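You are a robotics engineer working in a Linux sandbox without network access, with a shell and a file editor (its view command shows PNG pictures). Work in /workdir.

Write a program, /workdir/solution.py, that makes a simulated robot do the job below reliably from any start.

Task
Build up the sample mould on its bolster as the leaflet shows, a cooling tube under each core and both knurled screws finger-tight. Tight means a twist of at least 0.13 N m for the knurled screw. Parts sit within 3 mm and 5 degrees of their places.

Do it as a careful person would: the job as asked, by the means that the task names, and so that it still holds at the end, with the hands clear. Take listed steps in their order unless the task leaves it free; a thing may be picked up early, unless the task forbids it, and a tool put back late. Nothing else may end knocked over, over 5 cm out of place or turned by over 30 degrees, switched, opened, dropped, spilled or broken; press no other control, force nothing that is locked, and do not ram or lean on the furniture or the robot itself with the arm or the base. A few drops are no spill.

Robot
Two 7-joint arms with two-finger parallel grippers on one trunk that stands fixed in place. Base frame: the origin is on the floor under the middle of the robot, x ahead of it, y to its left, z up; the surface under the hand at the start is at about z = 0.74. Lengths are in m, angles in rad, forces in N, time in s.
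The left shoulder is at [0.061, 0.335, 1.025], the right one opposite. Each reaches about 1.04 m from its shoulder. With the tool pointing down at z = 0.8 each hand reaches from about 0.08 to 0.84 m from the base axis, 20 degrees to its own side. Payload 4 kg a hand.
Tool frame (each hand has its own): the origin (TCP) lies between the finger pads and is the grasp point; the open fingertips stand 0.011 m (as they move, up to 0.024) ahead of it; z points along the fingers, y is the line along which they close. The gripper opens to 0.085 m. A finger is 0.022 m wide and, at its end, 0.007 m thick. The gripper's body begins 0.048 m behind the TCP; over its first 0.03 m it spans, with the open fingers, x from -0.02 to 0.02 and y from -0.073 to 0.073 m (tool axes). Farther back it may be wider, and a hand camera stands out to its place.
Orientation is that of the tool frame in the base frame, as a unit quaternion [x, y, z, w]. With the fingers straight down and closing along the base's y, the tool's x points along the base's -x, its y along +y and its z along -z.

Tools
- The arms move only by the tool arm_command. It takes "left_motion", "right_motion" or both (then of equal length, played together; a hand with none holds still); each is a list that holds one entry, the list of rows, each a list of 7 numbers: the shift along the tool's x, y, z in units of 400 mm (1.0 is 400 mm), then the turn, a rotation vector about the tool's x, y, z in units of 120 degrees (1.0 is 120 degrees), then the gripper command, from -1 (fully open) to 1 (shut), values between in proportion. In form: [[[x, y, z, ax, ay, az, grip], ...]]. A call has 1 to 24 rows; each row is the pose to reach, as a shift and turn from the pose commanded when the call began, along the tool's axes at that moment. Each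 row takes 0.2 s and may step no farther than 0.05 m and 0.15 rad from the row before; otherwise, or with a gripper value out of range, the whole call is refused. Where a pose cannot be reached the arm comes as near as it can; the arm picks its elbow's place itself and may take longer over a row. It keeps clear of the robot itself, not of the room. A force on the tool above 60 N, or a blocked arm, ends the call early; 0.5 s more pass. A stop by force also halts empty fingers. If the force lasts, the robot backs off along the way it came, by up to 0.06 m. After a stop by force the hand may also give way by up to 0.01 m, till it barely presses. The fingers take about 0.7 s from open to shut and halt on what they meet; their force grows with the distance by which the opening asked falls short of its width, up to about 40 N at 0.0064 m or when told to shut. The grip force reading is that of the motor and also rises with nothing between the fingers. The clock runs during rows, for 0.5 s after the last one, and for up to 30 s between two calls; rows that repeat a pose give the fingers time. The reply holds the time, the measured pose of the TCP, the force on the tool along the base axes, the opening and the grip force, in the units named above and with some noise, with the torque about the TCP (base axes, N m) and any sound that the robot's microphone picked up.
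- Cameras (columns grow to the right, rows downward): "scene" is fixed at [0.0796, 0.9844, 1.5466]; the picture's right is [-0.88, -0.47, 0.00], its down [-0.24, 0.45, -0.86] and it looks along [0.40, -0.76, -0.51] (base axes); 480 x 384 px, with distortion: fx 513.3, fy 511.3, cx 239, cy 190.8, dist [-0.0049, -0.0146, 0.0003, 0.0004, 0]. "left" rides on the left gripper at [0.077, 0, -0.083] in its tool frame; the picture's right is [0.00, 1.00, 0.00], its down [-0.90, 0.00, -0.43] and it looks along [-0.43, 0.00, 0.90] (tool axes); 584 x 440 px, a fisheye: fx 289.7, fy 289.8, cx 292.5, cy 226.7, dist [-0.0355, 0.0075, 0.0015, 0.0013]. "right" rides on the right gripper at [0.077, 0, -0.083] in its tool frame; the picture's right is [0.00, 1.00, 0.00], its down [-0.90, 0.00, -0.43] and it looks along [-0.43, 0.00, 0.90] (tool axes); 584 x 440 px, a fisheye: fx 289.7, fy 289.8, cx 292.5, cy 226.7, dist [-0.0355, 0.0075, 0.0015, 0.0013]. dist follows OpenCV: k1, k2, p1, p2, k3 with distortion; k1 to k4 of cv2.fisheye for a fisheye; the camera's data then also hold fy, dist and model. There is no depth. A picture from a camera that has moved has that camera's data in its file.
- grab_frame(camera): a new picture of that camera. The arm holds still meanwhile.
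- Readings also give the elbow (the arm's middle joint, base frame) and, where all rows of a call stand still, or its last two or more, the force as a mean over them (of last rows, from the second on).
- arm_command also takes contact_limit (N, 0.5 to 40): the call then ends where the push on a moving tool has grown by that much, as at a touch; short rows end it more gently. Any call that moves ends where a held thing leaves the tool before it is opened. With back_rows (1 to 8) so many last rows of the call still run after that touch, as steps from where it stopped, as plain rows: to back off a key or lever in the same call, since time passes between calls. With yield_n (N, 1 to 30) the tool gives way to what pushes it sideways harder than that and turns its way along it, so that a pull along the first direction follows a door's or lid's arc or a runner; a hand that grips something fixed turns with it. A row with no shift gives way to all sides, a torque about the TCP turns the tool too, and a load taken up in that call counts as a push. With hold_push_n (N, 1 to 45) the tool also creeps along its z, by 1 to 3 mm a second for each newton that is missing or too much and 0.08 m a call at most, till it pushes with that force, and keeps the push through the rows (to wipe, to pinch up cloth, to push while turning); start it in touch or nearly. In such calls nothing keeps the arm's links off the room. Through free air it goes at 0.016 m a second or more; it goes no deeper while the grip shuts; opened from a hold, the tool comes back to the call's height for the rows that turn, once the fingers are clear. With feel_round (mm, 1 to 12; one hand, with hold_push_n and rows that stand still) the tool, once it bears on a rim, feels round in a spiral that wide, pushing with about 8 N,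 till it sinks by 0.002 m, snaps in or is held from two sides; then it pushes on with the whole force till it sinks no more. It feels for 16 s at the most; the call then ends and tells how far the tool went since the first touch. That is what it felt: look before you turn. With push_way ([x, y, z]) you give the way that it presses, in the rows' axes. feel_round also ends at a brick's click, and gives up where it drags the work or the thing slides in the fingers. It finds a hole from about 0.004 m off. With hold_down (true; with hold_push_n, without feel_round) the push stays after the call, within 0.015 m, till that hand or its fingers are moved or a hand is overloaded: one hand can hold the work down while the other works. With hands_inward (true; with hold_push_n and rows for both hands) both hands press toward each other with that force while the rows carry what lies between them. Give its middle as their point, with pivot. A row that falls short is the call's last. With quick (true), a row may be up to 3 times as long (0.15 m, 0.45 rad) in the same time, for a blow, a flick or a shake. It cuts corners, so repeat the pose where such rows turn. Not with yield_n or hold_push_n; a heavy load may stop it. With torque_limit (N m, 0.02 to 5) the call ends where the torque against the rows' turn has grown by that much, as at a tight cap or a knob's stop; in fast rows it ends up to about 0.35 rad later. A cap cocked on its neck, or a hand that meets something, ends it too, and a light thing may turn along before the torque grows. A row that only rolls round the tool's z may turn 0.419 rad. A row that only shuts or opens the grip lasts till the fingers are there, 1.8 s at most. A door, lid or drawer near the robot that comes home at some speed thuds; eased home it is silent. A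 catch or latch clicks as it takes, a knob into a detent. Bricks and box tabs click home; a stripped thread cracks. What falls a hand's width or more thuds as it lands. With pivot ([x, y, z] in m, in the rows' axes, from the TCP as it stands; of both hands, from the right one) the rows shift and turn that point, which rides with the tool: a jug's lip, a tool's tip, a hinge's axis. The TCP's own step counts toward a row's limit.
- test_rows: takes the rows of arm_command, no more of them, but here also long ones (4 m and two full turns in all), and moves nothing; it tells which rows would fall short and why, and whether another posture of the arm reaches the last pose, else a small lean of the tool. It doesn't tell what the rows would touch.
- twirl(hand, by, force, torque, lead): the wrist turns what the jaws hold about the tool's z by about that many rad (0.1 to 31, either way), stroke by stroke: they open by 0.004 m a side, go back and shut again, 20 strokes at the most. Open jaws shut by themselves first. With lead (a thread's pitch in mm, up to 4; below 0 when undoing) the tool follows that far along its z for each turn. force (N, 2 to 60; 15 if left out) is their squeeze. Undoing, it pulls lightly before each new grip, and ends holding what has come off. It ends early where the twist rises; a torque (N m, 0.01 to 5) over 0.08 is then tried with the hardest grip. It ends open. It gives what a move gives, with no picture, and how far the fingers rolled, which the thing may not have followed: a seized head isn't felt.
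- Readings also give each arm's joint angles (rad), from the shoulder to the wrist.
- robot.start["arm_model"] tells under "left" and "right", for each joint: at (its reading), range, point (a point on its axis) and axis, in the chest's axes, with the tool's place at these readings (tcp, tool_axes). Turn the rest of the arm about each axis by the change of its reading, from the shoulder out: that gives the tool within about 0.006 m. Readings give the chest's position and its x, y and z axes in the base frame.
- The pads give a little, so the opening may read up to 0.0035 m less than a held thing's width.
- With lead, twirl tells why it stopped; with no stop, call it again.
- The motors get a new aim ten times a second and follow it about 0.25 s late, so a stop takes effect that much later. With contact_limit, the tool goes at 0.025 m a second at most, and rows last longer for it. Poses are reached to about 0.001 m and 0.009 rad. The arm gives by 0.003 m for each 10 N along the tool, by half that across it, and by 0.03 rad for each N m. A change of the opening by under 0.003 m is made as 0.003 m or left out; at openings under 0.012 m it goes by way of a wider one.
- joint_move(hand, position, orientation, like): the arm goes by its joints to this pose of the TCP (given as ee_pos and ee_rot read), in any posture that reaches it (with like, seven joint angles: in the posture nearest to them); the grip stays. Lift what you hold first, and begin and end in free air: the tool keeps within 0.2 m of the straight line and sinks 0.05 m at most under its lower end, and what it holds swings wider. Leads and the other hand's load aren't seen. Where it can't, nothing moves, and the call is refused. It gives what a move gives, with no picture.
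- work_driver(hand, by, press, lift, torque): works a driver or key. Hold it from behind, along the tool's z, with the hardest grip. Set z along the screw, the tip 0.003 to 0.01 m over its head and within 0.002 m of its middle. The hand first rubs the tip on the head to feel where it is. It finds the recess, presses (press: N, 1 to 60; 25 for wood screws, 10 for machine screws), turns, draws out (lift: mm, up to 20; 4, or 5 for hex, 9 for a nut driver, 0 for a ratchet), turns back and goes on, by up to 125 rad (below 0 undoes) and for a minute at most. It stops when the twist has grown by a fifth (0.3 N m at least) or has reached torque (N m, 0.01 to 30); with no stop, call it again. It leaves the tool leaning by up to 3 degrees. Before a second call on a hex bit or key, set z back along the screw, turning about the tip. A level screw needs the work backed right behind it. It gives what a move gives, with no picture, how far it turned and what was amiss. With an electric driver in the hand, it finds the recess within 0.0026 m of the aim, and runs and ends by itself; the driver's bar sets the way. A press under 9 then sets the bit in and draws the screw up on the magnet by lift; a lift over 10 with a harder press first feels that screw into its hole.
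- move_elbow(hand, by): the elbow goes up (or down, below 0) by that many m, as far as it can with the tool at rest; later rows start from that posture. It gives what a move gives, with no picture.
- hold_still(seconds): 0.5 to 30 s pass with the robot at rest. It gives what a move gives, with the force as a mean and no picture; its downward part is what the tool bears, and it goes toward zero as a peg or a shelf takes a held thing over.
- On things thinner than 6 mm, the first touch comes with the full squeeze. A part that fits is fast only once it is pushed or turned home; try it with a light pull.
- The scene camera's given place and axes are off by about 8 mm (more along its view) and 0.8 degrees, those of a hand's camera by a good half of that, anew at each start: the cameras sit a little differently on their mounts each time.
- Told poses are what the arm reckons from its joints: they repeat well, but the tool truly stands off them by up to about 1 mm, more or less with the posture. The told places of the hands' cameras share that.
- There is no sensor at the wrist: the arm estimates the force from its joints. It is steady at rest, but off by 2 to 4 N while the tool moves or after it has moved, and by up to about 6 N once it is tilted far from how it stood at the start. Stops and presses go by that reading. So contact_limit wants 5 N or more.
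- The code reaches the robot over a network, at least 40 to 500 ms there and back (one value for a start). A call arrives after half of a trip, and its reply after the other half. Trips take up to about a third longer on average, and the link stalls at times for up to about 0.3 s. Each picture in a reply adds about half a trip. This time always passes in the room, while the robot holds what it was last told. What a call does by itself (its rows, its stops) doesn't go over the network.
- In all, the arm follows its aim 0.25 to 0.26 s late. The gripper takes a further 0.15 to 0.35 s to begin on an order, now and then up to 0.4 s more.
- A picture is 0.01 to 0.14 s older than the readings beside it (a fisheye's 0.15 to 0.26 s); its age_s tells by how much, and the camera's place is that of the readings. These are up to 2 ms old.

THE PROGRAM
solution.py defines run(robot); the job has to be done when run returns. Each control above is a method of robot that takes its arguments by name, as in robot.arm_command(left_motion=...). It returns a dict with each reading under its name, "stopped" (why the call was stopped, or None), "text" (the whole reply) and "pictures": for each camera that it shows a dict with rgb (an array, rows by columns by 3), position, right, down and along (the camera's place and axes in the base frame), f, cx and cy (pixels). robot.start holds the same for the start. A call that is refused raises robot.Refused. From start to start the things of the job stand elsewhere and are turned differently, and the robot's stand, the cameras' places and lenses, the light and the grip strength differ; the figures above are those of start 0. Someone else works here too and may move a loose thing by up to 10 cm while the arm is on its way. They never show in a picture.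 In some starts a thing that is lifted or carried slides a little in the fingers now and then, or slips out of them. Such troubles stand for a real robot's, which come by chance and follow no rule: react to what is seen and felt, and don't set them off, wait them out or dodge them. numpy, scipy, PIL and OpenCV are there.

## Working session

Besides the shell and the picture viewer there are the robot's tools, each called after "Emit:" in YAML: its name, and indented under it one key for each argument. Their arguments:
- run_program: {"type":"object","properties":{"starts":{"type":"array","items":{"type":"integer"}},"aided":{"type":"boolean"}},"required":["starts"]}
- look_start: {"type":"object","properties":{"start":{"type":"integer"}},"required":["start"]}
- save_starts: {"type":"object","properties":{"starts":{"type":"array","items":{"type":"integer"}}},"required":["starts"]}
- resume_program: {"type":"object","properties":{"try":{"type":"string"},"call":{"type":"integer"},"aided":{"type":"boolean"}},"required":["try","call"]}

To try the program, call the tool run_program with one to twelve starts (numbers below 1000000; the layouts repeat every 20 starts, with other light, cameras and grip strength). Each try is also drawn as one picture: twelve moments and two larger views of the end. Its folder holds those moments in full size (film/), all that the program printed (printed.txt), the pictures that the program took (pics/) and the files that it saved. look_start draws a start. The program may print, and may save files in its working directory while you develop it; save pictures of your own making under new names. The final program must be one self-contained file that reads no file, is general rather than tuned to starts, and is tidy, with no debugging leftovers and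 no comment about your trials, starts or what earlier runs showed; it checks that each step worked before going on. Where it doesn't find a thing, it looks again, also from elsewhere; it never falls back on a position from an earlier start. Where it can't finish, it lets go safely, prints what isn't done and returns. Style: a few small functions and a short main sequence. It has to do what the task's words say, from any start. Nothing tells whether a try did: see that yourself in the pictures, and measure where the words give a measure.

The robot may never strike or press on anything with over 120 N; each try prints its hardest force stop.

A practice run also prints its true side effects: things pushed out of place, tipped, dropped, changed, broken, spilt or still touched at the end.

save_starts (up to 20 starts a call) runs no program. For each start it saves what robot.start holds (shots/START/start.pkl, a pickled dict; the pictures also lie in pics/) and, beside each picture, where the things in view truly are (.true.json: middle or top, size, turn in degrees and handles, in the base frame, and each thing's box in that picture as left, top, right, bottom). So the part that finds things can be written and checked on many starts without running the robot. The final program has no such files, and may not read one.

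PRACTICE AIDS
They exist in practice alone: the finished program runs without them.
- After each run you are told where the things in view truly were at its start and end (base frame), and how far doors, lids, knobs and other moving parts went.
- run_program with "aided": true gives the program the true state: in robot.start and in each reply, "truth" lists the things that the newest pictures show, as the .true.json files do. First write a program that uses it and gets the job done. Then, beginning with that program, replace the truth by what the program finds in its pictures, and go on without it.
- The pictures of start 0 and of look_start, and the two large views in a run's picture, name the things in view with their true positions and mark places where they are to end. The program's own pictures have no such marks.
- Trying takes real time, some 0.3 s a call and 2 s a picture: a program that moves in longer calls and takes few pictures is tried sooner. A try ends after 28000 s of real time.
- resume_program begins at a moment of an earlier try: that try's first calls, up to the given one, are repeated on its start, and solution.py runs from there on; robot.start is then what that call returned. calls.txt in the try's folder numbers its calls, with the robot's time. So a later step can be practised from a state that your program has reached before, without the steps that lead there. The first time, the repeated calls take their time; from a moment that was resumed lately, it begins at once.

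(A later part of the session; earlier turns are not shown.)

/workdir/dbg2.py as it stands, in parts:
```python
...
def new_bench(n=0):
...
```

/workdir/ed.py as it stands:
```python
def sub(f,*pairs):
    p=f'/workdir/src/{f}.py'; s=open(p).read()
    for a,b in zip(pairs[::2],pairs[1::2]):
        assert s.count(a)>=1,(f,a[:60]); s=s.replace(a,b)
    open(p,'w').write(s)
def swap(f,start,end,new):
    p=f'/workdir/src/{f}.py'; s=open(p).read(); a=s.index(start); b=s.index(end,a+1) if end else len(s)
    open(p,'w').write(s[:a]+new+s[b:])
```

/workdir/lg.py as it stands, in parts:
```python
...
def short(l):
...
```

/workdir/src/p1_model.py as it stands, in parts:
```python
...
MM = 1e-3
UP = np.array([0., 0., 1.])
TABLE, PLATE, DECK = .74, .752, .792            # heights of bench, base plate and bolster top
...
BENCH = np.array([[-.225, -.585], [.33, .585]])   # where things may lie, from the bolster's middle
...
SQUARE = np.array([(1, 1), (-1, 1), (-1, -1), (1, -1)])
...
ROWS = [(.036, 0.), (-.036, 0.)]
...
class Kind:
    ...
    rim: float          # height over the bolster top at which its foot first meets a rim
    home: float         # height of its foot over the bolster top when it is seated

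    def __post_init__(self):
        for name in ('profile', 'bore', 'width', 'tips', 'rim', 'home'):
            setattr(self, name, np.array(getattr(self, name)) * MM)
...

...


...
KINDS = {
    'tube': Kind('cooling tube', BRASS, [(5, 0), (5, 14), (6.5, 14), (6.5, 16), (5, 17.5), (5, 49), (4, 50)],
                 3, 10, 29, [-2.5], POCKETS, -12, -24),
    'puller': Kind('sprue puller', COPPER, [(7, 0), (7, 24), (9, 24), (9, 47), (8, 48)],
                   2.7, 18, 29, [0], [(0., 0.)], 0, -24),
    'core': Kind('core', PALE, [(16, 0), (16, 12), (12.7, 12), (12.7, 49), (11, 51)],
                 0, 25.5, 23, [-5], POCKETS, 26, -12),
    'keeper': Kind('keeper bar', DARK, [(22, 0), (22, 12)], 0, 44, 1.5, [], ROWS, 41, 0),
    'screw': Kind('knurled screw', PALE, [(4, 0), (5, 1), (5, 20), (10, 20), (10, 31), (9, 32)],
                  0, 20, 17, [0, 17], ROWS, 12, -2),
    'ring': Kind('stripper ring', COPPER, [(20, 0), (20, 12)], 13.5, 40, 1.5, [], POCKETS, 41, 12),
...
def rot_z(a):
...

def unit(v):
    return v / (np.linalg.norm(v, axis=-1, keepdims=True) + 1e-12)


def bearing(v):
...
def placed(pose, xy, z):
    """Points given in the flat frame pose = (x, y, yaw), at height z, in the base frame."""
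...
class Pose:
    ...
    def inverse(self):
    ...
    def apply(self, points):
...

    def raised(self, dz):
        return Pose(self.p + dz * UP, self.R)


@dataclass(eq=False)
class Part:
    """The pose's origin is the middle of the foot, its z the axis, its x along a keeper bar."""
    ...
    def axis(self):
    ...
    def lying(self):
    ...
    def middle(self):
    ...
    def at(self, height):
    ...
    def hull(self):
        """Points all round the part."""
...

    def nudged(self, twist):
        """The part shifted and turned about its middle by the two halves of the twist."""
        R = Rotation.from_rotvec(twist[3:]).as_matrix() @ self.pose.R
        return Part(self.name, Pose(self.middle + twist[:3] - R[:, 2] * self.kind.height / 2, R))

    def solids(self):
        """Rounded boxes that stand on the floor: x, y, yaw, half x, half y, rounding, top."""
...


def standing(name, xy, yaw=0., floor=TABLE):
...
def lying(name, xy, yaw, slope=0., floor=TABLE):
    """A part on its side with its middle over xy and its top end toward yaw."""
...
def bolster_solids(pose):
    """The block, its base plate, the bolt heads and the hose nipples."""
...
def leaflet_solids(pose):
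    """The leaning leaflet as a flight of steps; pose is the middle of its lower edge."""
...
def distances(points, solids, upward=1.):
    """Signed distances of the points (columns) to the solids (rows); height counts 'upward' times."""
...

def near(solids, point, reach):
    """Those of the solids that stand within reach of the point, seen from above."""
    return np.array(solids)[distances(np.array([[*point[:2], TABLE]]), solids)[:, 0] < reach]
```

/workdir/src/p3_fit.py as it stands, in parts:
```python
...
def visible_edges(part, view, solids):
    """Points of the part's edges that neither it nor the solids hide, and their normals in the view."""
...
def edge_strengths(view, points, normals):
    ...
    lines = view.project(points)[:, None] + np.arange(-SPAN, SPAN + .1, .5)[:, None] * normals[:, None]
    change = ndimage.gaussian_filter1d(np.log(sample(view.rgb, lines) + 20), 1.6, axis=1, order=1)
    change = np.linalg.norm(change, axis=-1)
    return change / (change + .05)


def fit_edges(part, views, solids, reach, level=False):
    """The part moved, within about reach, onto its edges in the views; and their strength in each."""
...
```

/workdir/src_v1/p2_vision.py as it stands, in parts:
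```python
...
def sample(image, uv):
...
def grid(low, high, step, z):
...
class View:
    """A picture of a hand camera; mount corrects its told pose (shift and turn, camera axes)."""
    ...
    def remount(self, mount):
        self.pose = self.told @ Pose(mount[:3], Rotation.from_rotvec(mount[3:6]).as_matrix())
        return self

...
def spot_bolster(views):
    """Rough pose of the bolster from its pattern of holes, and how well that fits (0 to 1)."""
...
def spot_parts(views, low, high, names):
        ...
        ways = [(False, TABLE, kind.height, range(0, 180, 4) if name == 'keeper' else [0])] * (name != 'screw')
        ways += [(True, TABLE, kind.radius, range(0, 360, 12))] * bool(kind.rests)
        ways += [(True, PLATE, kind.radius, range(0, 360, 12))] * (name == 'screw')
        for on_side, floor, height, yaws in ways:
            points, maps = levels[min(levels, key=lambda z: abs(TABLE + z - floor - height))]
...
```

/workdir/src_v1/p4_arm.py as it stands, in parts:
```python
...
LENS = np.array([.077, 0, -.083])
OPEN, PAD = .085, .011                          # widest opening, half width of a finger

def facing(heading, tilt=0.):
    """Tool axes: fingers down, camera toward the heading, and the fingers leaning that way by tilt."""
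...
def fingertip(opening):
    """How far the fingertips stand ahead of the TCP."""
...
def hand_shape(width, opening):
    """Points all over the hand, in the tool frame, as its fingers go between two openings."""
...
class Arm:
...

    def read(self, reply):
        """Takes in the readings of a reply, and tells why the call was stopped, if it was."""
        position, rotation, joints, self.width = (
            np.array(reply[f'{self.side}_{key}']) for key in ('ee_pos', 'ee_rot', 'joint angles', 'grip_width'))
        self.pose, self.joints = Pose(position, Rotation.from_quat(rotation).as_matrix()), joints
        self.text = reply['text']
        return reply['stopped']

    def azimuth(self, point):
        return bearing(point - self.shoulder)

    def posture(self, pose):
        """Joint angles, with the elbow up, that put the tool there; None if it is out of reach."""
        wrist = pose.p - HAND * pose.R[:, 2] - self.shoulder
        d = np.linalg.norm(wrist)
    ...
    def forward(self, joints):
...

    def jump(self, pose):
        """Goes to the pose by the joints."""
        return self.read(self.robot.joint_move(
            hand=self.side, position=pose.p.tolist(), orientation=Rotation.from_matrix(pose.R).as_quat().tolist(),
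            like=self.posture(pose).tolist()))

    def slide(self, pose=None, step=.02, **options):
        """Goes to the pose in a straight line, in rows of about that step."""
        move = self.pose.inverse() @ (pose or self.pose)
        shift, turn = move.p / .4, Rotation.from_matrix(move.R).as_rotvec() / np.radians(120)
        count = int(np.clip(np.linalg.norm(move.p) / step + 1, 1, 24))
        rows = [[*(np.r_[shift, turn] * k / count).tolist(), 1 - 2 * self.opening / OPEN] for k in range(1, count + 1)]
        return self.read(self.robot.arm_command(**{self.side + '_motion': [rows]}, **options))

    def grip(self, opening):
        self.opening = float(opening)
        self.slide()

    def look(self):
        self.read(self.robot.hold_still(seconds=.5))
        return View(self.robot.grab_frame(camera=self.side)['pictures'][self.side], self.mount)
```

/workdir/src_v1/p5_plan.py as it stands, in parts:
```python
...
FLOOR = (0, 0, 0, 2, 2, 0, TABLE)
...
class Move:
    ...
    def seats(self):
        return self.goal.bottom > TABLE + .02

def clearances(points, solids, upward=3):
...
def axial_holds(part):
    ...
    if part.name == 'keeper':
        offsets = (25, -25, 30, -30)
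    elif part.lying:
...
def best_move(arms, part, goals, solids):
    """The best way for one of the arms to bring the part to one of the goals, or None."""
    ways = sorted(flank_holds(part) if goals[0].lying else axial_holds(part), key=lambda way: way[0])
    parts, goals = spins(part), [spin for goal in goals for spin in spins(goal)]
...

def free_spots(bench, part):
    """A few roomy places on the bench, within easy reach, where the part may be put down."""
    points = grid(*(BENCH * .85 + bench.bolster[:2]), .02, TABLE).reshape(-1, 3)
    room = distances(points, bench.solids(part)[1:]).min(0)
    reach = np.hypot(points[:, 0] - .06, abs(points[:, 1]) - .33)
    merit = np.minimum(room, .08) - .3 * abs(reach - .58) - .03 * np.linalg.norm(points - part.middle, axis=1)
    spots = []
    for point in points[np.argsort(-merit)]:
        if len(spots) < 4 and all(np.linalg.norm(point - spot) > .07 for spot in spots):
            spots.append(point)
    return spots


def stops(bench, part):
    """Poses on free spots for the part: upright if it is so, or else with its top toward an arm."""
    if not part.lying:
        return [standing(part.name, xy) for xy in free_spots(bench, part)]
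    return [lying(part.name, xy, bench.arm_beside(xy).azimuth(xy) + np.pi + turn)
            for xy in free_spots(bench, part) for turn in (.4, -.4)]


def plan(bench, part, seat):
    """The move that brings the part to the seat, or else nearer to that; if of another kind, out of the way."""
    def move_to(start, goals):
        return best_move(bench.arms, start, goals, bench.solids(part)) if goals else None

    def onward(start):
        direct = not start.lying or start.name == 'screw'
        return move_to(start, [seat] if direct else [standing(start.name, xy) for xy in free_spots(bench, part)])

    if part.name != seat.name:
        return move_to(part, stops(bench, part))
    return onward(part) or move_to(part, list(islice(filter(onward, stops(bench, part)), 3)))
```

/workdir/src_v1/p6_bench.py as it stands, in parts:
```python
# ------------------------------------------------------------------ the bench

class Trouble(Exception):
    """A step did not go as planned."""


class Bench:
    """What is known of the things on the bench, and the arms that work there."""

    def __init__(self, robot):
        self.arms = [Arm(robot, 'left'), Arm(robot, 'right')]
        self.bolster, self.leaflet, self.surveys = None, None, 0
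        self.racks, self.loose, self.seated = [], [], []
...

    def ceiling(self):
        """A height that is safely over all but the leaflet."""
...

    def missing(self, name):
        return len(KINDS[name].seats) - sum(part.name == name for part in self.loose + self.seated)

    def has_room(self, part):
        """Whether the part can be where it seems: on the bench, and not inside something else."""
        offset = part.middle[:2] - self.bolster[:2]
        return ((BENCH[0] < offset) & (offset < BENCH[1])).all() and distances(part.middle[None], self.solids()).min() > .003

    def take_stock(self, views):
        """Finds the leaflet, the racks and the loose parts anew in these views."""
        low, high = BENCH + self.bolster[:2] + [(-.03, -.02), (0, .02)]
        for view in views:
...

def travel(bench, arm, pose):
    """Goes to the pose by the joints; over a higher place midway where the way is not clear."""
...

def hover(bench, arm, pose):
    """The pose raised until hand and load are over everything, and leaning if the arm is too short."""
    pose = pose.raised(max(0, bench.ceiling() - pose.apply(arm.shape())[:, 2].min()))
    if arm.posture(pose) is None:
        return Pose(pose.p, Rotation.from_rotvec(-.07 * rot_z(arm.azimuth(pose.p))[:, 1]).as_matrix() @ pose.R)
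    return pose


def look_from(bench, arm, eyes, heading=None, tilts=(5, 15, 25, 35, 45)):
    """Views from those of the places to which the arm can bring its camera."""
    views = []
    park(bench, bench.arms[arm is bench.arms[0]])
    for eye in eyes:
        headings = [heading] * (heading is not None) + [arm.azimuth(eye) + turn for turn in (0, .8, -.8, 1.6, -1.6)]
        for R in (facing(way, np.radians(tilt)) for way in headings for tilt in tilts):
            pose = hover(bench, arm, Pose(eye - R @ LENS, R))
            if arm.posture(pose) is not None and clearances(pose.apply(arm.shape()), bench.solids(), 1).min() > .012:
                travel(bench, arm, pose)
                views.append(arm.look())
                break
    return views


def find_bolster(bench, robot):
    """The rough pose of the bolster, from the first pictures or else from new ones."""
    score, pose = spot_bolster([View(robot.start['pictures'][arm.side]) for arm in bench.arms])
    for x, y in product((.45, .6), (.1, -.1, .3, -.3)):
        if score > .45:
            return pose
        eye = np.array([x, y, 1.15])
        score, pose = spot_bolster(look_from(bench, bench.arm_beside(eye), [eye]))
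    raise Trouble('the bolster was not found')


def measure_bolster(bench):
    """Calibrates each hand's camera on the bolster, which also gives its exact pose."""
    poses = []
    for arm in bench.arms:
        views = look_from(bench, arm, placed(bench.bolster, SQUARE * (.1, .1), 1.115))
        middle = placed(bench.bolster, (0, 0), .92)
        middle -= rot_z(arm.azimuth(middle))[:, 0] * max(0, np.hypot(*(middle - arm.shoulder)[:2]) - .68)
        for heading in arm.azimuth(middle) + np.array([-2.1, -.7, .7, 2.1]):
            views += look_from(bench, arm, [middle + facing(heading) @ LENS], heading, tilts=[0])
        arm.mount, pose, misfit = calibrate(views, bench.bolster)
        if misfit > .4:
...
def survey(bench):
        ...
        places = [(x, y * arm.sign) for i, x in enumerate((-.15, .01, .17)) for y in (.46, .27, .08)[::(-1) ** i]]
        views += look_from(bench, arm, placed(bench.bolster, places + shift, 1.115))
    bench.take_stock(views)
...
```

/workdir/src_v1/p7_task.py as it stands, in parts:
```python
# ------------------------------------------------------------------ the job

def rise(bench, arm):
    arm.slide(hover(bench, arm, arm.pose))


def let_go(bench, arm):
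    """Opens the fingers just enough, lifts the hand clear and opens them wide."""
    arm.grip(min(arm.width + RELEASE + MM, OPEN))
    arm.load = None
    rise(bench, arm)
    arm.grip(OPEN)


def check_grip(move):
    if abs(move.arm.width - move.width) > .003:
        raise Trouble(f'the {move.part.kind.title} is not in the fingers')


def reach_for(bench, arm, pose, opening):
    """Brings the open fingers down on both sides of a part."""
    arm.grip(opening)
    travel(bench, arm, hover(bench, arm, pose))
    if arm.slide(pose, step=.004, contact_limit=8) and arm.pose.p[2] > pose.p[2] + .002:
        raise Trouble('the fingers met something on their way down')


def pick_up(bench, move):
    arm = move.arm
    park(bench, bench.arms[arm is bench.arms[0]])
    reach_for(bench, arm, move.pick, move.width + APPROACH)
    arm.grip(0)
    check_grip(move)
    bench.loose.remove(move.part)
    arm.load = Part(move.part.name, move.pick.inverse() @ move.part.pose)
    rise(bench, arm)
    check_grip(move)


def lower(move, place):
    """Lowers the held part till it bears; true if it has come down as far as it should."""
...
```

```bash
cd /workdir && sed -n '/^\[260/,/^\[354/p' runs/013_start4/log.txt | grep '^\[' | python -c "
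import sys,lg
for l in sys.stdin: print(lg.short(l)[:150])"; python - <<'E'
import json,glob
for f in sorted(glob.glob('/workdir/runs/013_start4/pics/*.true.json'))[-1:]:
    print(open(f).read()[:600])
E
cat t14.py; cat t19.py
```

```text
[260] inspect tube shift [-0.9, -1.3, -1.4] slope -7.1 edges [0.63, 0.62] err [0.2, 0.9, -0.9] tilt 93
[260] PICK tube left cost 0.80 at [402, 109, 766] tilt 7.0 head -97.0 -> [629, 214, 765] 0.0 -79.0
[263] l reach [403, 108, 766] F [-0.2, -1.4, -1.5] w 0.0605 |
[264] PRINT the cooling tube is not in the fingers
[323] survey cpu 15 missing {} lying [('tube', [413, 110]), ('screw', [344, -449]), ('screw', [310, -380])] leaflet [710, -132, 104] 2
[329] inspect tube shift [-0.7, -2.0, -1.8] slope -5.8 edges [0.61, 0.61] err [0.3, 0.3, -1.3] tilt 93
[329] PICK tube left cost 0.74 at [410, 108, 766] tilt 6.0 head -96.0 -> [629, 214, 765] 0.0 -79.0
[332] l reach [410, 108, 765] F [0.3, 0.6, -1.5] w 0.0601 |
[334] held w 0.0499
[337] in hand over err [-0.1, 1.1, 1.3] tilt 87
[339] l lower [630, 213, 766] F [0.2, -0.5, -0.8] w 0.0499 | TOUCH
[348] inspect tube shift [0.5, -0.7, -1.1] slope -10.3 edges [0.62, 0.62] err [-0.1, 0.4, -0.6] tilt 93
[348] PICK tube left cost 0.59 at [597, 206, 761] tilt 62.0 head 12.0 -> [578, 173, 795] 38.0 120
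[352] l reach [596, 206, 762] F [0.8, 0.5, -1.9] w 0.0201 |
[354] held w 0.0099
exec(open('dbg2.py').read()); exec(open('src/p7_task.py').read())
def inspect(b,a,p,h): return [],p
Bench.shows_stranger=lambda *a:False
def stock(n):
    B=new_bench(n); B.bolster,B.leaflet,B.racks,L=pickle.load(open(f'/tmp/stock{n}.pkl','rb')); B.loose=[Part(k,Pose(p,R)) for k,p,R in L]; return B
def dry(B):
    out=[]
    for name,kind in KINDS.items():
        for xy in kind.seats:
            goal=B.seat(name,xy)
            for tr in range(5):
                try: m=next_move(B,goal)
                except (Trouble,RecursionError): out.append(f'{name}:NONE{[(p.middle[:2]-B.bolster[:2]).round(3).tolist() for p in B.loose if p.name==name]}'); break
                B.loose.remove(m.part); tl=np.degrees(np.arccos(-m.pick.R[2,2]))
                g=clearances(m.pick.apply(hand_shape(m.width,m.width+APPROACH)),B.solids()).min()*1e3
                if g<3 or not m.seats: out.append(f'{m.part.name}{"" if m.seats else ">"} c{m.cost:.1f} t{tl:.0f} g{g:.1f} w{m.width*1e3:.0f}')
                if m.seats: B.seated.append(goal); break
                B.loose.append(m.goal)
    return out
if __name__=='__main__':
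  for n in map(int,sys.argv[1:]):
    t0=time.time(); o=dry(stock(n)); print(n,round(time.time()-t0),' | '.join(o))
import time,sys
for f in ('p1_model','p2_vision','p3_fit','p4_arm','p5_plan','p6_bench'): exec(open(f'/workdir/src/{f}.py').read())
from util import *
NM={'brass cooling tube':'tube','mould core':'core','bronze stripper ring':'ring','keeper bar':'keeper','copper sprue puller':'puller','thick guide pillar':'thick','thin guide pillar':'thin','knurled screw':'screw'}
class Rb: pass
cal=pickle.load(open('cal.pkl','rb'))
for n in map(int,sys.argv[1:]):
    r=Rb(); r.start=start(n); B=Bench(r); B.bolster=cal[n,'left'][6:9]; t0=time.time(); T=all_truth(n)
    V=[View(s['pic'],cal[n,s['hand']][:6]) for s in survey.__globals__['survey'](n) if s['tag']=='survey']
    B.take_stock(V); bad=[]
    for p in B.loose:
        ts=[np.array(t['centre']) for t in T if NM[t['name']]==p.name]
        e=min([np.linalg.norm(t-p.middle) for t in ts],default=1)
        if e>.004 and (len(ts)==len(p.kind.seats) or e<.02): bad.append((p.name,p.lying,round(e*1e3)))
    print(n,round(time.time()-t0),'missing',{k:B.missing(k) for k in KINDS if B.missing(k)},'bad',bad,len(B.racks),flush=True)
    pickle.dump((B.bolster,B.leaflet,B.racks,[(p.name,p.pose.p,p.pose.R) for p in B.loose]),open(f'/tmp/stock{n}.pkl','wb'))
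```

```bash
cd /workdir && export OMP_NUM_THREADS=1 OPENBLAS_NUM_THREADS=1 && python - <<'E'
from ed import *
# ---- model
sub('p1_model',"""    home: float         # height of its foot over the bolster top when it is seated
""","""    home: float         # height of its foot over the bolster top when it is seated
    early: float = 0    # how far short of home it is let go, to slide or to be screwed down
""","'rim', 'home'):","'rim', 'home', 'early'):",
"[], ROWS, 41, 0),","[], ROWS, 41, 0, 28),","[0, 17], ROWS, 12, -2),","[0, 17], ROWS, 12, -8, 6),",
"""


def near(""","""
def near(""","""    def nudged(self, twist):""","""    def raised(self, dz):
        return Part(self.name, self.pose.raised(dz))

    def nudged(self, twist):""")
s=open('src/p1_model.py').read().rstrip()+'''


def floor_under(solids, point):
    return near(solids, point, 0)[:, 6].max(initial=TABLE)
'''
open('src/p1_model.py','w').write(s)
# ---- vision
sub('p2_vision',"""        ways += [(True, TABLE, kind.radius, range(0, 360, 12))] * bool(kind.rests)
        ways += [(True, PLATE, kind.radius, range(0, 360, 12))] * (name == 'screw')
""","""        ways += [(True, floor, kind.radius, range(0, 360, 12)) for floor in (TABLE, PLATE) if kind.rests]
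""")
sub('p3_fit',"""    change = ndimage.gaussian_filter1d(np.log(sample(view.rgb, lines) + 20), 1.6, axis=1, order=1)
    change = np.linalg.norm(change, axis=-1)
""","""    change = ndimage.gaussian_filter1d(np.log(sample(view.rgb, lines) + 20), 1.6, axis=1, order=1)
    change = np.linalg.norm(3 * change - 2.1 * change.mean(-1, keepdims=True), axis=-1)     # hue counts more than shade
""")
# ---- arm
swap('p4_arm',"    def read(self, reply):","    def azimuth",'''    def read(self, reply):
        """Takes in the readings of a reply, and tells why the call was stopped, if it was."""
        position, rotation, self.joints, self.width = (
            np.array(reply[f'{self.side}_{key}']) for key in ('ee_pos', 'ee_rot', 'joint angles', 'grip_width'))
        self.pose = Pose(position, Rotation.from_quat(rotation).as_matrix())
        return reply['stopped']

    def call(self, tool, **arguments):
        try:
            return self.read(getattr(self.robot, tool)(**arguments))
        except self.robot.Refused as refusal:
            raise Refusal(refusal) from None

''')
swap('p4_arm',"    def jump(self, pose):",None,'''    def jump(self, pose):
        """Goes to the pose by the joints."""
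        return self.call('joint_move', hand=self.side, position=pose.p.tolist(), like=self.posture(pose).tolist(),
                         orientation=Rotation.from_matrix(pose.R).as_quat().tolist())

    def follow(self, poses, **options):
        """Goes through the poses, one a row, unless it is stopped."""
        for first in range(0, len(poses), 24):
            moves = [self.pose.inverse() @ pose for pose in poses[first:first + 24]]
            rows = [[*move.p / .4, *turn_of(move.R) / np.radians(120), 1 - 2 * self.opening / OPEN] for move in moves]
            if stopped := self.call('arm_command', **{self.side + '_motion': [np.array(rows).tolist()]}, **options):
                return stopped

    def slide(self, pose, step=.02, **options):
        """Goes to the pose in a straight line, in rows of about that step."""
        move = self.pose.inverse() @ pose
        count = int(np.clip(np.linalg.norm(move.p) / step + 1, 1, 24))
        return self.follow([self.pose @ Pose(move.p * share, turned(turn_of(move.R) * share))
                            for share in np.arange(1, count + 1) / count], **options)

    def grip(self, opening):
        self.opening = float(opening)
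        self.slide(self.pose)

    def look(self):
        self.call('hold_still', seconds=.5)
        return View(self.robot.grab_frame(camera=self.side)['pictures'][self.side], self.mount)
''')
sub('p4_arm',"""def facing(""",'''class Trouble(Exception):
    """A step did not go as planned."""


class Refusal(Trouble):
    """The robot would not do a move."""


def facing(''')
sub('p1_model',"""def unit(v):""",'''def turned(vector):
    return Rotation.from_rotvec(vector).as_matrix()


def turn_of(R):
    return Rotation.from_matrix(R).as_rotvec()


def unit(v):''',"Rotation.from_rotvec(twist[3:]).as_matrix()","turned(twist[3:])")
sub('p2_vision',"Rotation.from_rotvec(mount[3:6]).as_matrix()","turned(mount[3:6])")
# ---- plan
sub('p5_plan',"offsets = (25, -25, 30, -30)","offsets += (14, -14, 22, -22)",
"return move_to(start, [seat] if direct else","return move_to(start, [seat.raised(seat.kind.early)] if direct else")
swap('p5_plan',"def free_spots",None,'''def free_spots(bench, part):
    """A few roomy places on the bench, within easy reach, to which the part may be moved."""
    points = grid(*(BENCH * .8 + bench.bolster[:2]), .02, TABLE).reshape(-1, 3)
    room = distances(points, bench.solids(part)[1:]).min(0)
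    reach = np.hypot(points[:, 0] - .06, abs(points[:, 1]) - .33)
    way = np.linalg.norm(points - part.middle, axis=1)
    merit = np.minimum(room, .08) - .3 * abs(reach - .58) - .03 * way - (points[:, 1] * part.middle[1] < 0) * .02
    spots = []
    for point in points[np.argsort(-merit)]:
        if len(spots) < 4 and all(np.linalg.norm(point - spot) > .07 for spot in spots):
            spots.append(point)
    return spots


def stops(bench, part):
    """Poses on free spots for the part: upright if it is so, or else with its top toward an arm."""
    if not part.lying:
        return [standing(part.name, xy) for xy in free_spots(bench, part)]
    slope = min(np.radians(part.kind.rests), key=lambda slope: abs(np.sin(slope) - part.axis[2]))
    return [lying(part.name, xy, bench.arm_beside(xy).azimuth(xy) + np.pi + turn, slope)
            for xy in free_spots(bench, part) for turn in (.4, -.4)]


def move_toward(bench, part, seat, solids):
    """The move that brings the part to the seat, or else to a place and pose from which it can get there."""
    def onward(start):
        if start.lying and start.name != 'screw':
            return best_move(bench.arms, start, [standing(start.name, xy) for xy in free_spots(bench, part)], solids)
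        return best_move(bench.arms, start, [seat.raised(seat.kind.early)], solids)

    return onward(part) or best_move(bench.arms, part, list(islice(filter(onward, stops(bench, part)), 3)), solids)


def move_aside(bench, other, part):
    """The move that takes another part well away from this one."""
    goals = [stop for stop in stops(bench, other) if np.linalg.norm(stop.middle - part.middle) > .15]
    return best_move(bench.arms, other, goals, bench.solids(other))


def plan(bench, seat, wanted):
    """The best move toward filling the seat with one of the wanted parts; else one that makes room for that."""
    moves = filter(None, (move_toward(bench, part, seat, bench.solids(part)) for part in wanted))
    if move := min(moves, key=lambda move: move.cost + 2 * (not move.seats), default=None):
        return move
    gaps = {(other, part): distances(part.hull(), other.solids()).min()
            for other, part in product(bench.loose, wanted) if other is not part}
    neighbours = sorted((pair for pair in gaps if gaps[pair] < .08), key=gaps.get)
    neighbours.sort(key=lambda pair: not move_toward(bench, pair[1], seat, bench.solids(*pair)))
    return next(filter(None, (move_aside(bench, *pair) for pair in neighbours)), None)
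''')
sub('p5_plan',"""    ways = sorted(flank_holds""","""    if not goals:
        return None
    ways = sorted(flank_holds""")
# ---- bench
swap('p6_bench',"class Trouble","class Bench","")
swap('p6_bench',"    def solids(self","    def ceiling",'''    def fixtures(self):
        """The solids of all but the loose parts."""
        solids = [FLOOR, *self.racks] + [solid for part in self.seated for solid in part.solids()]
        if self.bolster is not None:
            solids += bolster_solids(self.bolster)
        if self.leaflet is not None:
            solids += leaflet_solids(self.leaflet)
        return solids

    def solids(self, *without):
        return np.array(self.fixtures() + [s for part in self.loose if part not in without for s in part.solids()])

''')
swap('p6_bench',"    def has_room","    def take_stock",'''    def has_room(self, part):
        """Whether the part can be where it seems: resting on the bench, and not inside something else."""
        offset = part.middle[:2] - self.bolster[:2]
        return (((BENCH[0] < offset) & (offset < BENCH[1])).all()
                and abs(part.bottom - floor_under(self.fixtures(), part.middle)) < .005
                and distances(part.middle[None], self.solids()).min() > .003)

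''')
sub('p6_bench',"self.bolster, self.leaflet, self.surveys = None, None, 0","self.bolster, self.leaflet, self.last_look, self.surveys = None, None, None, 0")
swap('p6_bench',"def travel(","def find_bolster",'''def hover(bench, arm, pose):
    """The pose raised until hand and load are over everything, and leaning if the arm is too short."""
    pose = pose.raised(max(0, bench.ceiling() - pose.apply(arm.shape())[:, 2].min()))
    if arm.posture(pose) is None:
        return Pose(pose.p, turned(-.07 * rot_z(arm.azimuth(pose.p))[:, 1]) @ pose.R)
    return pose


def clearest(bench, arm, goal, way_by):
    """The least detour, up and toward the shoulder, that keeps the hand clear on its way to the goal."""
    if arm.posture(goal) is None:
        raise Trouble('a pose is out of reach')
    shape, solids, rooms = arm.shape(), bench.solids(), []
    detours = np.outer((0, .03, .07, .13, .22), UP + .6 * unit(arm.shoulder - (arm.pose.p + goal.p) / 2))
    for detour in detours:
        rooms.append(min((clearances(pose.apply(shape), solids, 1).min() for pose in way_by(detour)), default=-1))
        if rooms[-1] > .009:
            break
    return detours[np.argmax(rooms)]


def carry(bench, arm, goal):
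    """Goes to the goal gently and nearly straight, the wrist turning the way that it can."""
    def split(pose, joints):
        lean = Rotation.align_vectors(pose.R[:, 2], -UP)[0].as_rotvec()
        heading, spin = bearing(turned(-lean) @ pose.R[:, 0]) - arm.azimuth(pose.p), -joints[6] * arm.senses[6]
        return np.r_[pose.p, lean, spin + (heading - spin + np.pi) % (2 * np.pi) - np.pi]

    def course(detour, count=24):
        points = np.linspace(split(arm.pose, arm.joints), split(goal, arm.posture(goal)), count + 1)
        points[:, :3] += np.outer(np.sin(np.linspace(0, np.pi, count + 1)), detour)
        return [hover(bench, arm, Pose(x[:3], turned(x[3:6]) @ facing(x[6] + arm.azimuth(x[:3])))) for x in points[1:]]

    detour = clearest(bench, arm, goal, course)
    steps = [a.inverse() @ b for a, b in pairwise(course(detour))]
    pace = max(max(np.linalg.norm(step.p) / .02, np.linalg.norm(turn_of(step.R)) / .075) for step in steps)
    if stopped := arm.follow(course(detour, int(24 * pace) + 3)):
        raise Trouble(stopped)
    if abs(goal.apply(arm.shape()) - arm.pose.apply(arm.shape())).max() > .012:
        raise Trouble('the arm fell short')


def travel(bench, arm, goal):
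    """Takes the empty hand to the goal by the joints, or else as if it carried something."""
    def halts(detour):
        midway = arm.forward((arm.joints + arm.posture(goal)) / 2)
        return [Pose(midway.p + detour, midway.R), goal] if detour.any() else [goal]

    def course(detour):
        joints = [arm.joints] + [arm.posture(pose) for pose in halts(detour)]
        legs = pairwise(joints) if all(angles is not None for angles in joints) else []
        return [arm.forward(angles) for a, b in legs for angles in np.linspace(a, b, int(abs(b - a).max() / .1) + 6)[1:-1]]

    try:
        for pose in halts(clearest(bench, arm, goal, course)):
            if stopped := arm.jump(pose):
                raise Trouble(stopped)
    except Refusal:
        carry(bench, arm, goal)


def park(bench, arm):
    pose = Pose(arm.shoulder + rot_z(1.5 * arm.sign) @ (.33, 0, .05), facing(1.5 * arm.sign))
    if np.linalg.norm(arm.pose.p - pose.p) > .02:
        travel(bench, arm, pose)


def make_way(bench, arm):
    park(bench, bench.arms[arm is bench.arms[0]])


def vantage(bench, arm, eye, headings, tilts):
    """A clear pose of the tool that brings its camera to the eye or a little above it; None if there is none."""
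    for R in (facing(heading, np.radians(tilt)) for heading, tilt in product(headings, tilts)):
        pose = hover(bench, arm, Pose(eye - R @ LENS, R))
        if arm.posture(pose) is not None and clearances(pose.apply(arm.shape()), bench.solids(), 1).min() > .012:
            return pose


def look_from(bench, arm, poses):
    make_way(bench, arm)
    views = []
    for pose in filter(None, poses):
        travel(bench, arm, pose)
        views.append(arm.look())
    return views


def look_down(bench, arm, eyes):
    """Views from those of the places to which the arm can bring its camera."""
    return look_from(bench, arm, [vantage(bench, arm, eye, arm.azimuth(eye) + TURNS, (5, 15, 25, 35, 45)) for eye in eyes])


def look_at(bench, arm, point, headings, slants):
    """Close views of the point from places side by side, with one of these headings if that can be done."""
    height = max(.14, bench.ceiling() + .095 - point[2])
    for heading in (*headings, *arm.azimuth(point) + TURNS):
        eyes = [point + height * (UP + slant * rot_z(heading)[:, 1]) for slant in slants]
        poses = [vantage(bench, arm, eye, [heading], (0, 12, 24, 36, 48)) for eye in eyes]
        if all(poses):
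            return look_from(bench, arm, poses)
    raise Trouble('a place cannot be looked at')


''')
sub('p6_bench',"spot_bolster(look_from(","spot_bolster(look_down(","views = look_from(bench, arm, placed(bench.bolster, SQUARE","views = look_down(bench, arm, placed(bench.bolster, SQUARE",
"""            views += look_from(bench, arm, [middle + facing(heading) @ LENS], heading, tilts=[0])
""","""            eye = middle + facing(heading) @ LENS
            views += look_from(bench, arm, [vantage(bench, arm, eye, (heading, *arm.azimuth(eye) + TURNS), [0])])
""","views += look_from(bench, arm, placed(bench.bolster, places","views += look_down(bench, arm, placed(bench.bolster, places",
"""# ------------------------------------------------------------------ the bench

""","""# ------------------------------------------------------------------ the bench

TURNS = np.array([0, .8, -.8, 1.6, -1.6])       # headings to try for a look, from the arm's own
SHARP = .4                                      # edge strength from which a part counts as seen


""")
swap('p6_bench',"def inspect(",None,'''def look_at_bolster(bench, arm):
    return look_at(bench, arm, placed(bench.bolster, (.015, 0), DECK + .04), [bench.bolster[2]], (.33, -.33))


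def best_fit(guesses, views, solids, reach, level):
    """The best of the guesses once they are fitted to the views, and its mean edge strength."""
    part, edges = max((fit_edges(guess, views, solids, reach, level) for guess in guesses), key=lambda fit: fit[1].mean())
    return part, edges.mean()


def inspect(bench, arm, part, heading):
    """Close views of the part, and the part as they show it; None if it is not there."""
    solids, floor, yaw = bench.solids(part), floor_under(bench.fixtures(), part.middle), bearing(part.axis)
    top = np.r_[part.middle[:2], part.hull()[:, 2].max()]
    if not part.lying:
        views = look_at(bench, arm, top, [heading], (.3, -.3))
        found, score = best_fit([part], views, solids, .007, False)
        found = found.raised((floor - found.bottom) * (abs(floor - found.bottom) < .004))
        return views, found if score > SHARP else None
    along = sorted((yaw, yaw + np.pi), key=lambda way: -np.cos(way - heading))
    views = look_at(bench, arm, top, along, (.5, 0, -.5))
    counts = [len(visible_edges(part, view, solids)[0]) for view in views]
    showing = [view for view, count in zip(views, counts) if count >= .4 * max(counts)]
    resting = [lying(part.name, part.middle + rolled * part.pose.R[:, 1], way, np.radians(slope), floor)
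               for way, slope, rolled in product(along, part.kind.rests, (0, .009, -.009))]
    found, score = best_fit(resting, showing, solids, .007, True)
    leaning, rival = best_fit([part, found], showing, solids, .007, False)
    if rival > score + .04 and leaning.bottom > TABLE - .002:
        found, score = leaning, rival
    return views, found if score > SHARP else None


def search_bolster(bench):
    """Looks on the bolster for a part that has fallen there."""
    arm, before = bench.last_look
    after = look_at_bolster(bench, arm)
    return False
''')
open('src/p7_task.py','w').write('''# ------------------------------------------------------------------ the job

def rise(bench, arm):
    arm.slide(hover(bench, arm, arm.pose))


def let_go(bench, arm):
    """Opens the fingers just enough, lifts the hand clear and opens them wide."""
    arm.grip(min(arm.width + RELEASE + MM, OPEN))
    arm.load = None
    rise(bench, arm)
    arm.grip(OPEN)


def holds(move):
    return abs(move.arm.width - move.width) < .003


def check_grip(move):
    if not holds(move):
        raise Trouble(f'the {move.part.kind.title} is not in the fingers')


def reach_for(bench, arm, pose, opening):
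    """Brings the open fingers down on both sides of a part."""
    make_way(bench, arm)
    arm.grip(opening)
    travel(bench, arm, hover(bench, arm, pose))
    if arm.slide(pose, step=.004, contact_limit=8) and arm.pose.p[2] > pose.p[2] + .002:
        raise Trouble('the fingers met something on their way down')


def pick_up(bench, move):
    arm = move.arm
    reach_for(bench, arm, move.pick, move.width + APPROACH)
    arm.grip(0)
    bench.loose.remove(move.part)
    check_grip(move)
    arm.load = Part(move.part.name, move.pick.inverse() @ move.part.pose)
    rise(bench, arm)
    check_grip(move)


def lower(move, place):
    """Lowers the held part till it bears; true if it has come down as far as it should."""
    move.arm.slide(move.arm.pose.raised(place.p[2] - .003 - move.arm.pose.p[2]), step=.002, contact_limit=6)
    check_grip(move)
    return move.arm.pose.p[2] < place.p[2] + .003


def set_down(bench, move, place):
    """Puts the held part down on the bench."""
    carry(bench, move.arm, hover(bench, move.arm, place))
    move.arm.slide(place.raised(.02))
    lower(move, place)
    let_go(bench, move.arm)


def insert(bench, move):
    """Eases the held part into its seat, feeling for the hole if it lands on the rim."""
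    arm, kind, place = move.arm, move.part.kind, Pose(move.place.p + move.arm.bias, move.place.R)
    carry(bench, arm, hover(bench, arm, place))
    arm.slide(place.raised(kind.rim - kind.home - kind.early + .007))
    for _ in range(4):
        if lower(move, place):
            return let_go(bench, arm)
        arm.slide(arm.pose, hold_push_n=12, feel_round=4, push_way=(-UP @ arm.pose.R).tolist())
    raise Trouble(f'the {kind.title} did not go in')


def shift(bench, move):
    """Does the move; if that fails with the part still in the fingers, puts it back."""
    pick_up(bench, move)
    try:
        if move.seats:
            return insert(bench, move)
        set_down(bench, move, move.place)
        bench.loose.append(move.goal)
    except Trouble:
        if holds(move):
            rise(bench, move.arm)
            set_down(bench, move, move.pick)
        raise


def tighten(bench, screw):
    """Twirls a screw that stands in its hole down until it is tight."""
    head = screw.at(.0245 + fingertip(screw.kind.width))
    arm = min(bench.arms, key=lambda arm: np.linalg.norm(head - arm.shoulder))
    reach_for(bench, arm, Pose(head + arm.bias, facing(arm.azimuth(head))), screw.kind.width + .008)
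    for _ in range(4):
        if 'twist' in (arm.call('twirl', hand=arm.side, by=31, force=15, torque=.25, lead=1.5) or ''):
            rise(bench, arm)
            return arm.grip(OPEN)
    raise Trouble('a knurled screw did not get tight')


def confirm(bench, arm, seat):
    """Sees that the part sits in its seat, and keeps the views to tell what changes on the bolster."""
    views = look_at_bolster(bench, arm)
    part, score = best_fit([seat], views, bench.solids(), .007, False)
    if score < SHARP or abs(part.pose.p - seat.pose.p).max() > .004:
        raise Trouble(f'the {seat.kind.title} does not sit in its place')
    bench.seated.append(seat)
    bench.last_look = arm, views


def next_move(bench, seat):
    """The best move toward filling the seat, planned from a close look at the part that it takes."""
    seen = []
    while move := plan(bench, seat, [part for part in seen[-1:] if part.name == seat.name] or bench.spares(seat.name)):
        if move.part in seen:
            return move
        views, part = inspect(bench, move.arm, move.part, bearing(move.pick.R[:, 0]))
        if part is None:
            raise Trouble(f'a {move.part.kind.title} is no longer where it was')
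        bench.loose[bench.loose.index(move.part)] = part
        seen.append(part)
        if bench.shows_stranger(views, part.middle):
            raise Trouble('something has been moved')
    raise Trouble(f'no {seat.kind.title} can be reached')


def recover(bench):
    """Frees the hands and finds out where things are now."""
    for arm in bench.arms:
        if arm.opening < OPEN:
            let_go(bench, arm)
    search_bolster(bench) or survey(bench)


def install(bench, seat):
    """Brings a part of its kind into the seat, by way of other places if need be."""
    setbacks, upset = 0, False
    for _ in range(20):
        try:
            if upset:
                recover(bench)
            upset, move = False, next_move(bench, seat)
            shift(bench, move)
            if move.seats:
                if seat.name == 'screw':
                    tighten(bench, move.goal)
                return confirm(bench, move.arm, seat)
        except Trouble as trouble:
            print('Setback:', trouble)
            setbacks, upset = setbacks + 1, True
            if setbacks == 8:
                break
    raise Trouble(f'a {seat.kind.title} could not be put in')


def run(robot):
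    bench = Bench(robot)
    try:
        bench.bolster = find_bolster(bench, robot)
        measure_bolster(bench)
        survey(bench)
        bench.last_look = bench.arms[0], look_at_bolster(bench, bench.arms[0])
        for name, kind in KINDS.items():
            for xy in kind.seats:
                install(bench, bench.seat(name, xy))
    except Trouble as trouble:
        print('Not done:', trouble)
    for arm in bench.arms:
        park(bench, arm)
''')
sub('p6_bench',"    def missing(self, name):",'''    def spares(self, name):
        return [part for part in self.loose if part.name == name]

    def missing(self, name):''')
E
cat > t14.py <<'E'
exec(open('dbg2.py').read()); exec(open('src/p7_task.py').read())
def inspect(b,a,p,h): return [],Part(p.name,p.pose)
Bench.shows_stranger=lambda *a:False
def stock(n):
    B=new_bench(n); B.bolster,B.leaflet,B.racks,L=pickle.load(open(f'/tmp/stock{n}.pkl','rb')); B.loose=[Part(k,Pose(p,R)) for k,p,R in L]; return B
def dry(B):
    out=[]
    for name,kind in KINDS.items():
        for xy in kind.seats:
            goal=B.seat(name,xy)
            for tr in range(5):
                try: m=next_move(B,goal)
                except (Trouble,RecursionError): out.append(f'{name}:NONE{[(p.middle[:2]-B.bolster[:2]).round(3).tolist() for p in B.loose if p.name==name]}'); break
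                B.loose.remove(m.part); tl=np.degrees(np.arccos(-m.pick.R[2,2]))
                g=clearances(m.pick.apply(hand_shape(m.width,m.width+APPROACH)),B.solids()).min()*1e3
                off=abs(m.part.pose.inverse().apply(m.pick.p+m.pick.R[:,2]*fingertip(m.width))[0])*1e3
                if g<2.5 or not m.seats or (name=='keeper' and off>8): out.append(f'{m.part.name}{"" if m.seats else ">"} c{m.cost:.1f} t{tl:.0f} g{g:.1f} w{m.width*1e3:.0f}'+(f' o{off:.0f}' if name=='keeper' else ''))
                if m.seats: B.seated.append(goal); break
                B.loose.append(m.goal)
    return out
if __name__=='__main__':
  for n in map(int,sys.argv[1:]):
    t0=time.time(); o=dry(stock(n)); print(n,round(time.time()-t0),' | '.join(o))
E
sed -i 's/survey.__globals__\[.survey.\](n)/__import__("util").survey(n)/' t19.py
(python t19.py 0 1 2 3 4 5 6 7 8 9 > /tmp/a.txt 2>&1 & python t19.py 10 11 12 13 14 15 16 17 18 19 > /tmp/b.txt 2>&1; wait); cat /tmp/a.txt /tmp/b.txt | cut -c1-150
```

```text
0 15 missing {} bad [] 2
1 14 missing {} bad [('screw', True, 4)] 2
2 13 missing {} bad [] 2
3 13 missing {} bad [] 2
4 12 missing {} bad [] 2
5 12 missing {} bad [] 2
6 13 missing {} bad [] 2
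7 16 missing {} bad [] 2
8 18 missing {} bad [] 2
9 16 missing {} bad [('screw', True, 4)] 2
10 15 missing {} bad [] 2
11 15 missing {} bad [] 2
12 13 missing {} bad [] 2
13 13 missing {} bad [] 2
14 12 missing {} bad [] 2
15 11 missing {} bad [('tube', False, 4)] 2
16 13 missing {} bad [] 2
17 14 missing {} bad [('screw', True, 4)] 2
18 17 missing {} bad [] 2
19 19 missing {} bad [] 2
```

```bash
cd /workdir && export OMP_NUM_THREADS=1 OPENBLAS_NUM_THREADS=1 && python - <<'E'
from ed import *
sub('p5_plan','''def plan(bench, seat, wanted):
    """The best move toward filling the seat with one of the wanted parts; else one that makes room for that."""
''','''def plan(bench, seat, seen):
    """The best move toward filling the seat, rather with a part seen from close by; else one that makes room."""
    wanted = [part for part in bench.loose if part.name == seat.name]
''',"key=lambda move: move.cost + 2 * (not move.seats), default","key=lambda move: move.cost - 2 * move.seats - .5 * (move.part in seen), default",
"return self.goal.bottom > TABLE + .02","return bool(self.goal.bottom > TABLE + .02)")
sub('p7_task',"plan(bench, seat, [part for part in seen[-1:] if part.name == seat.name] or bench.spares(seat.name))","plan(bench, seat, seen)")
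sub('p6_bench','''    def spares(self, name):
        return [part for part in self.loose if part.name == name]

''','')
E
(python t14.py 0 1 2 3 4 5 6 7 8 9 > /tmp/a.txt 2>&1 & python t14.py 10 11 12 13 14 15 16 17 18 19 > /tmp/b.txt 2>&1; wait); cat /tmp/a.txt /tmp/b.txt | cut -c1-250
```

```text
/workdir/t14.py:14: RuntimeWarning: invalid value encountered in arccos
  B.loose.remove(m.part); tl=np.degrees(np.arccos(-m.pick.R[2,2]))
0 40 thin> c0.0 t0 g25.9 w16
1 26 screw> c0.4 t0 g4.5 w20 | screw> c0.8 t0 g4.5 w32
2 17 screw> c0.4 t0 g4.5 w20 | screw> c0.4 t0 g4.5 w20 | screw c1.3 t64 g1.7 w20
3 24 
4 14 screw> c0.8 t0 g2.5 w20
5 26 screw> c0.4 t0 g4.5 w20 | screw> c0.5 t15 g4.5 w20
6 19 
7 14 keeper c0.7 t12 g1.5 w44 o0 | screw> c0.3 t0 g4.5 w20 | screw> c0.4 tnan g4.5 w20
8 17 screw> c0.4 t0 g4.5 w20 | screw> c0.4 t0 g4.5 w20
9 10 screw> c0.4 t0 g4.5 w20
/workdir/t14.py:14: RuntimeWarning: invalid value encountered in arccos
  B.loose.remove(m.part); tl=np.degrees(np.arccos(-m.pick.R[2,2]))
10 20 screw> c0.4 t0 g4.5 w20 | screw> c0.5 t0 g4.5 w20
11 16 screw> c0.4 t0 g4.5 w20
12 12 
13 31 screw> c0.5 t0 g4.5 w20
14 11 screw c0.9 t58 g1.2 w20 | screw c1.0 t46 g1.8 w20
15 13 screw> c0.8 t0 g4.5 w32
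16 16 tube> c0.3 t58 g4.5 w10 | keeper c1.1 t36 g1.1 w44 o0 | screw> c0.4 t0 g4.5 w20
17 12 screw> c1.1 t15 g4.5 w10
18 22 screw> c0.6 t0 g4.5 w20 | screw> c1.5 t30 g1.5 w32
19 12 
```

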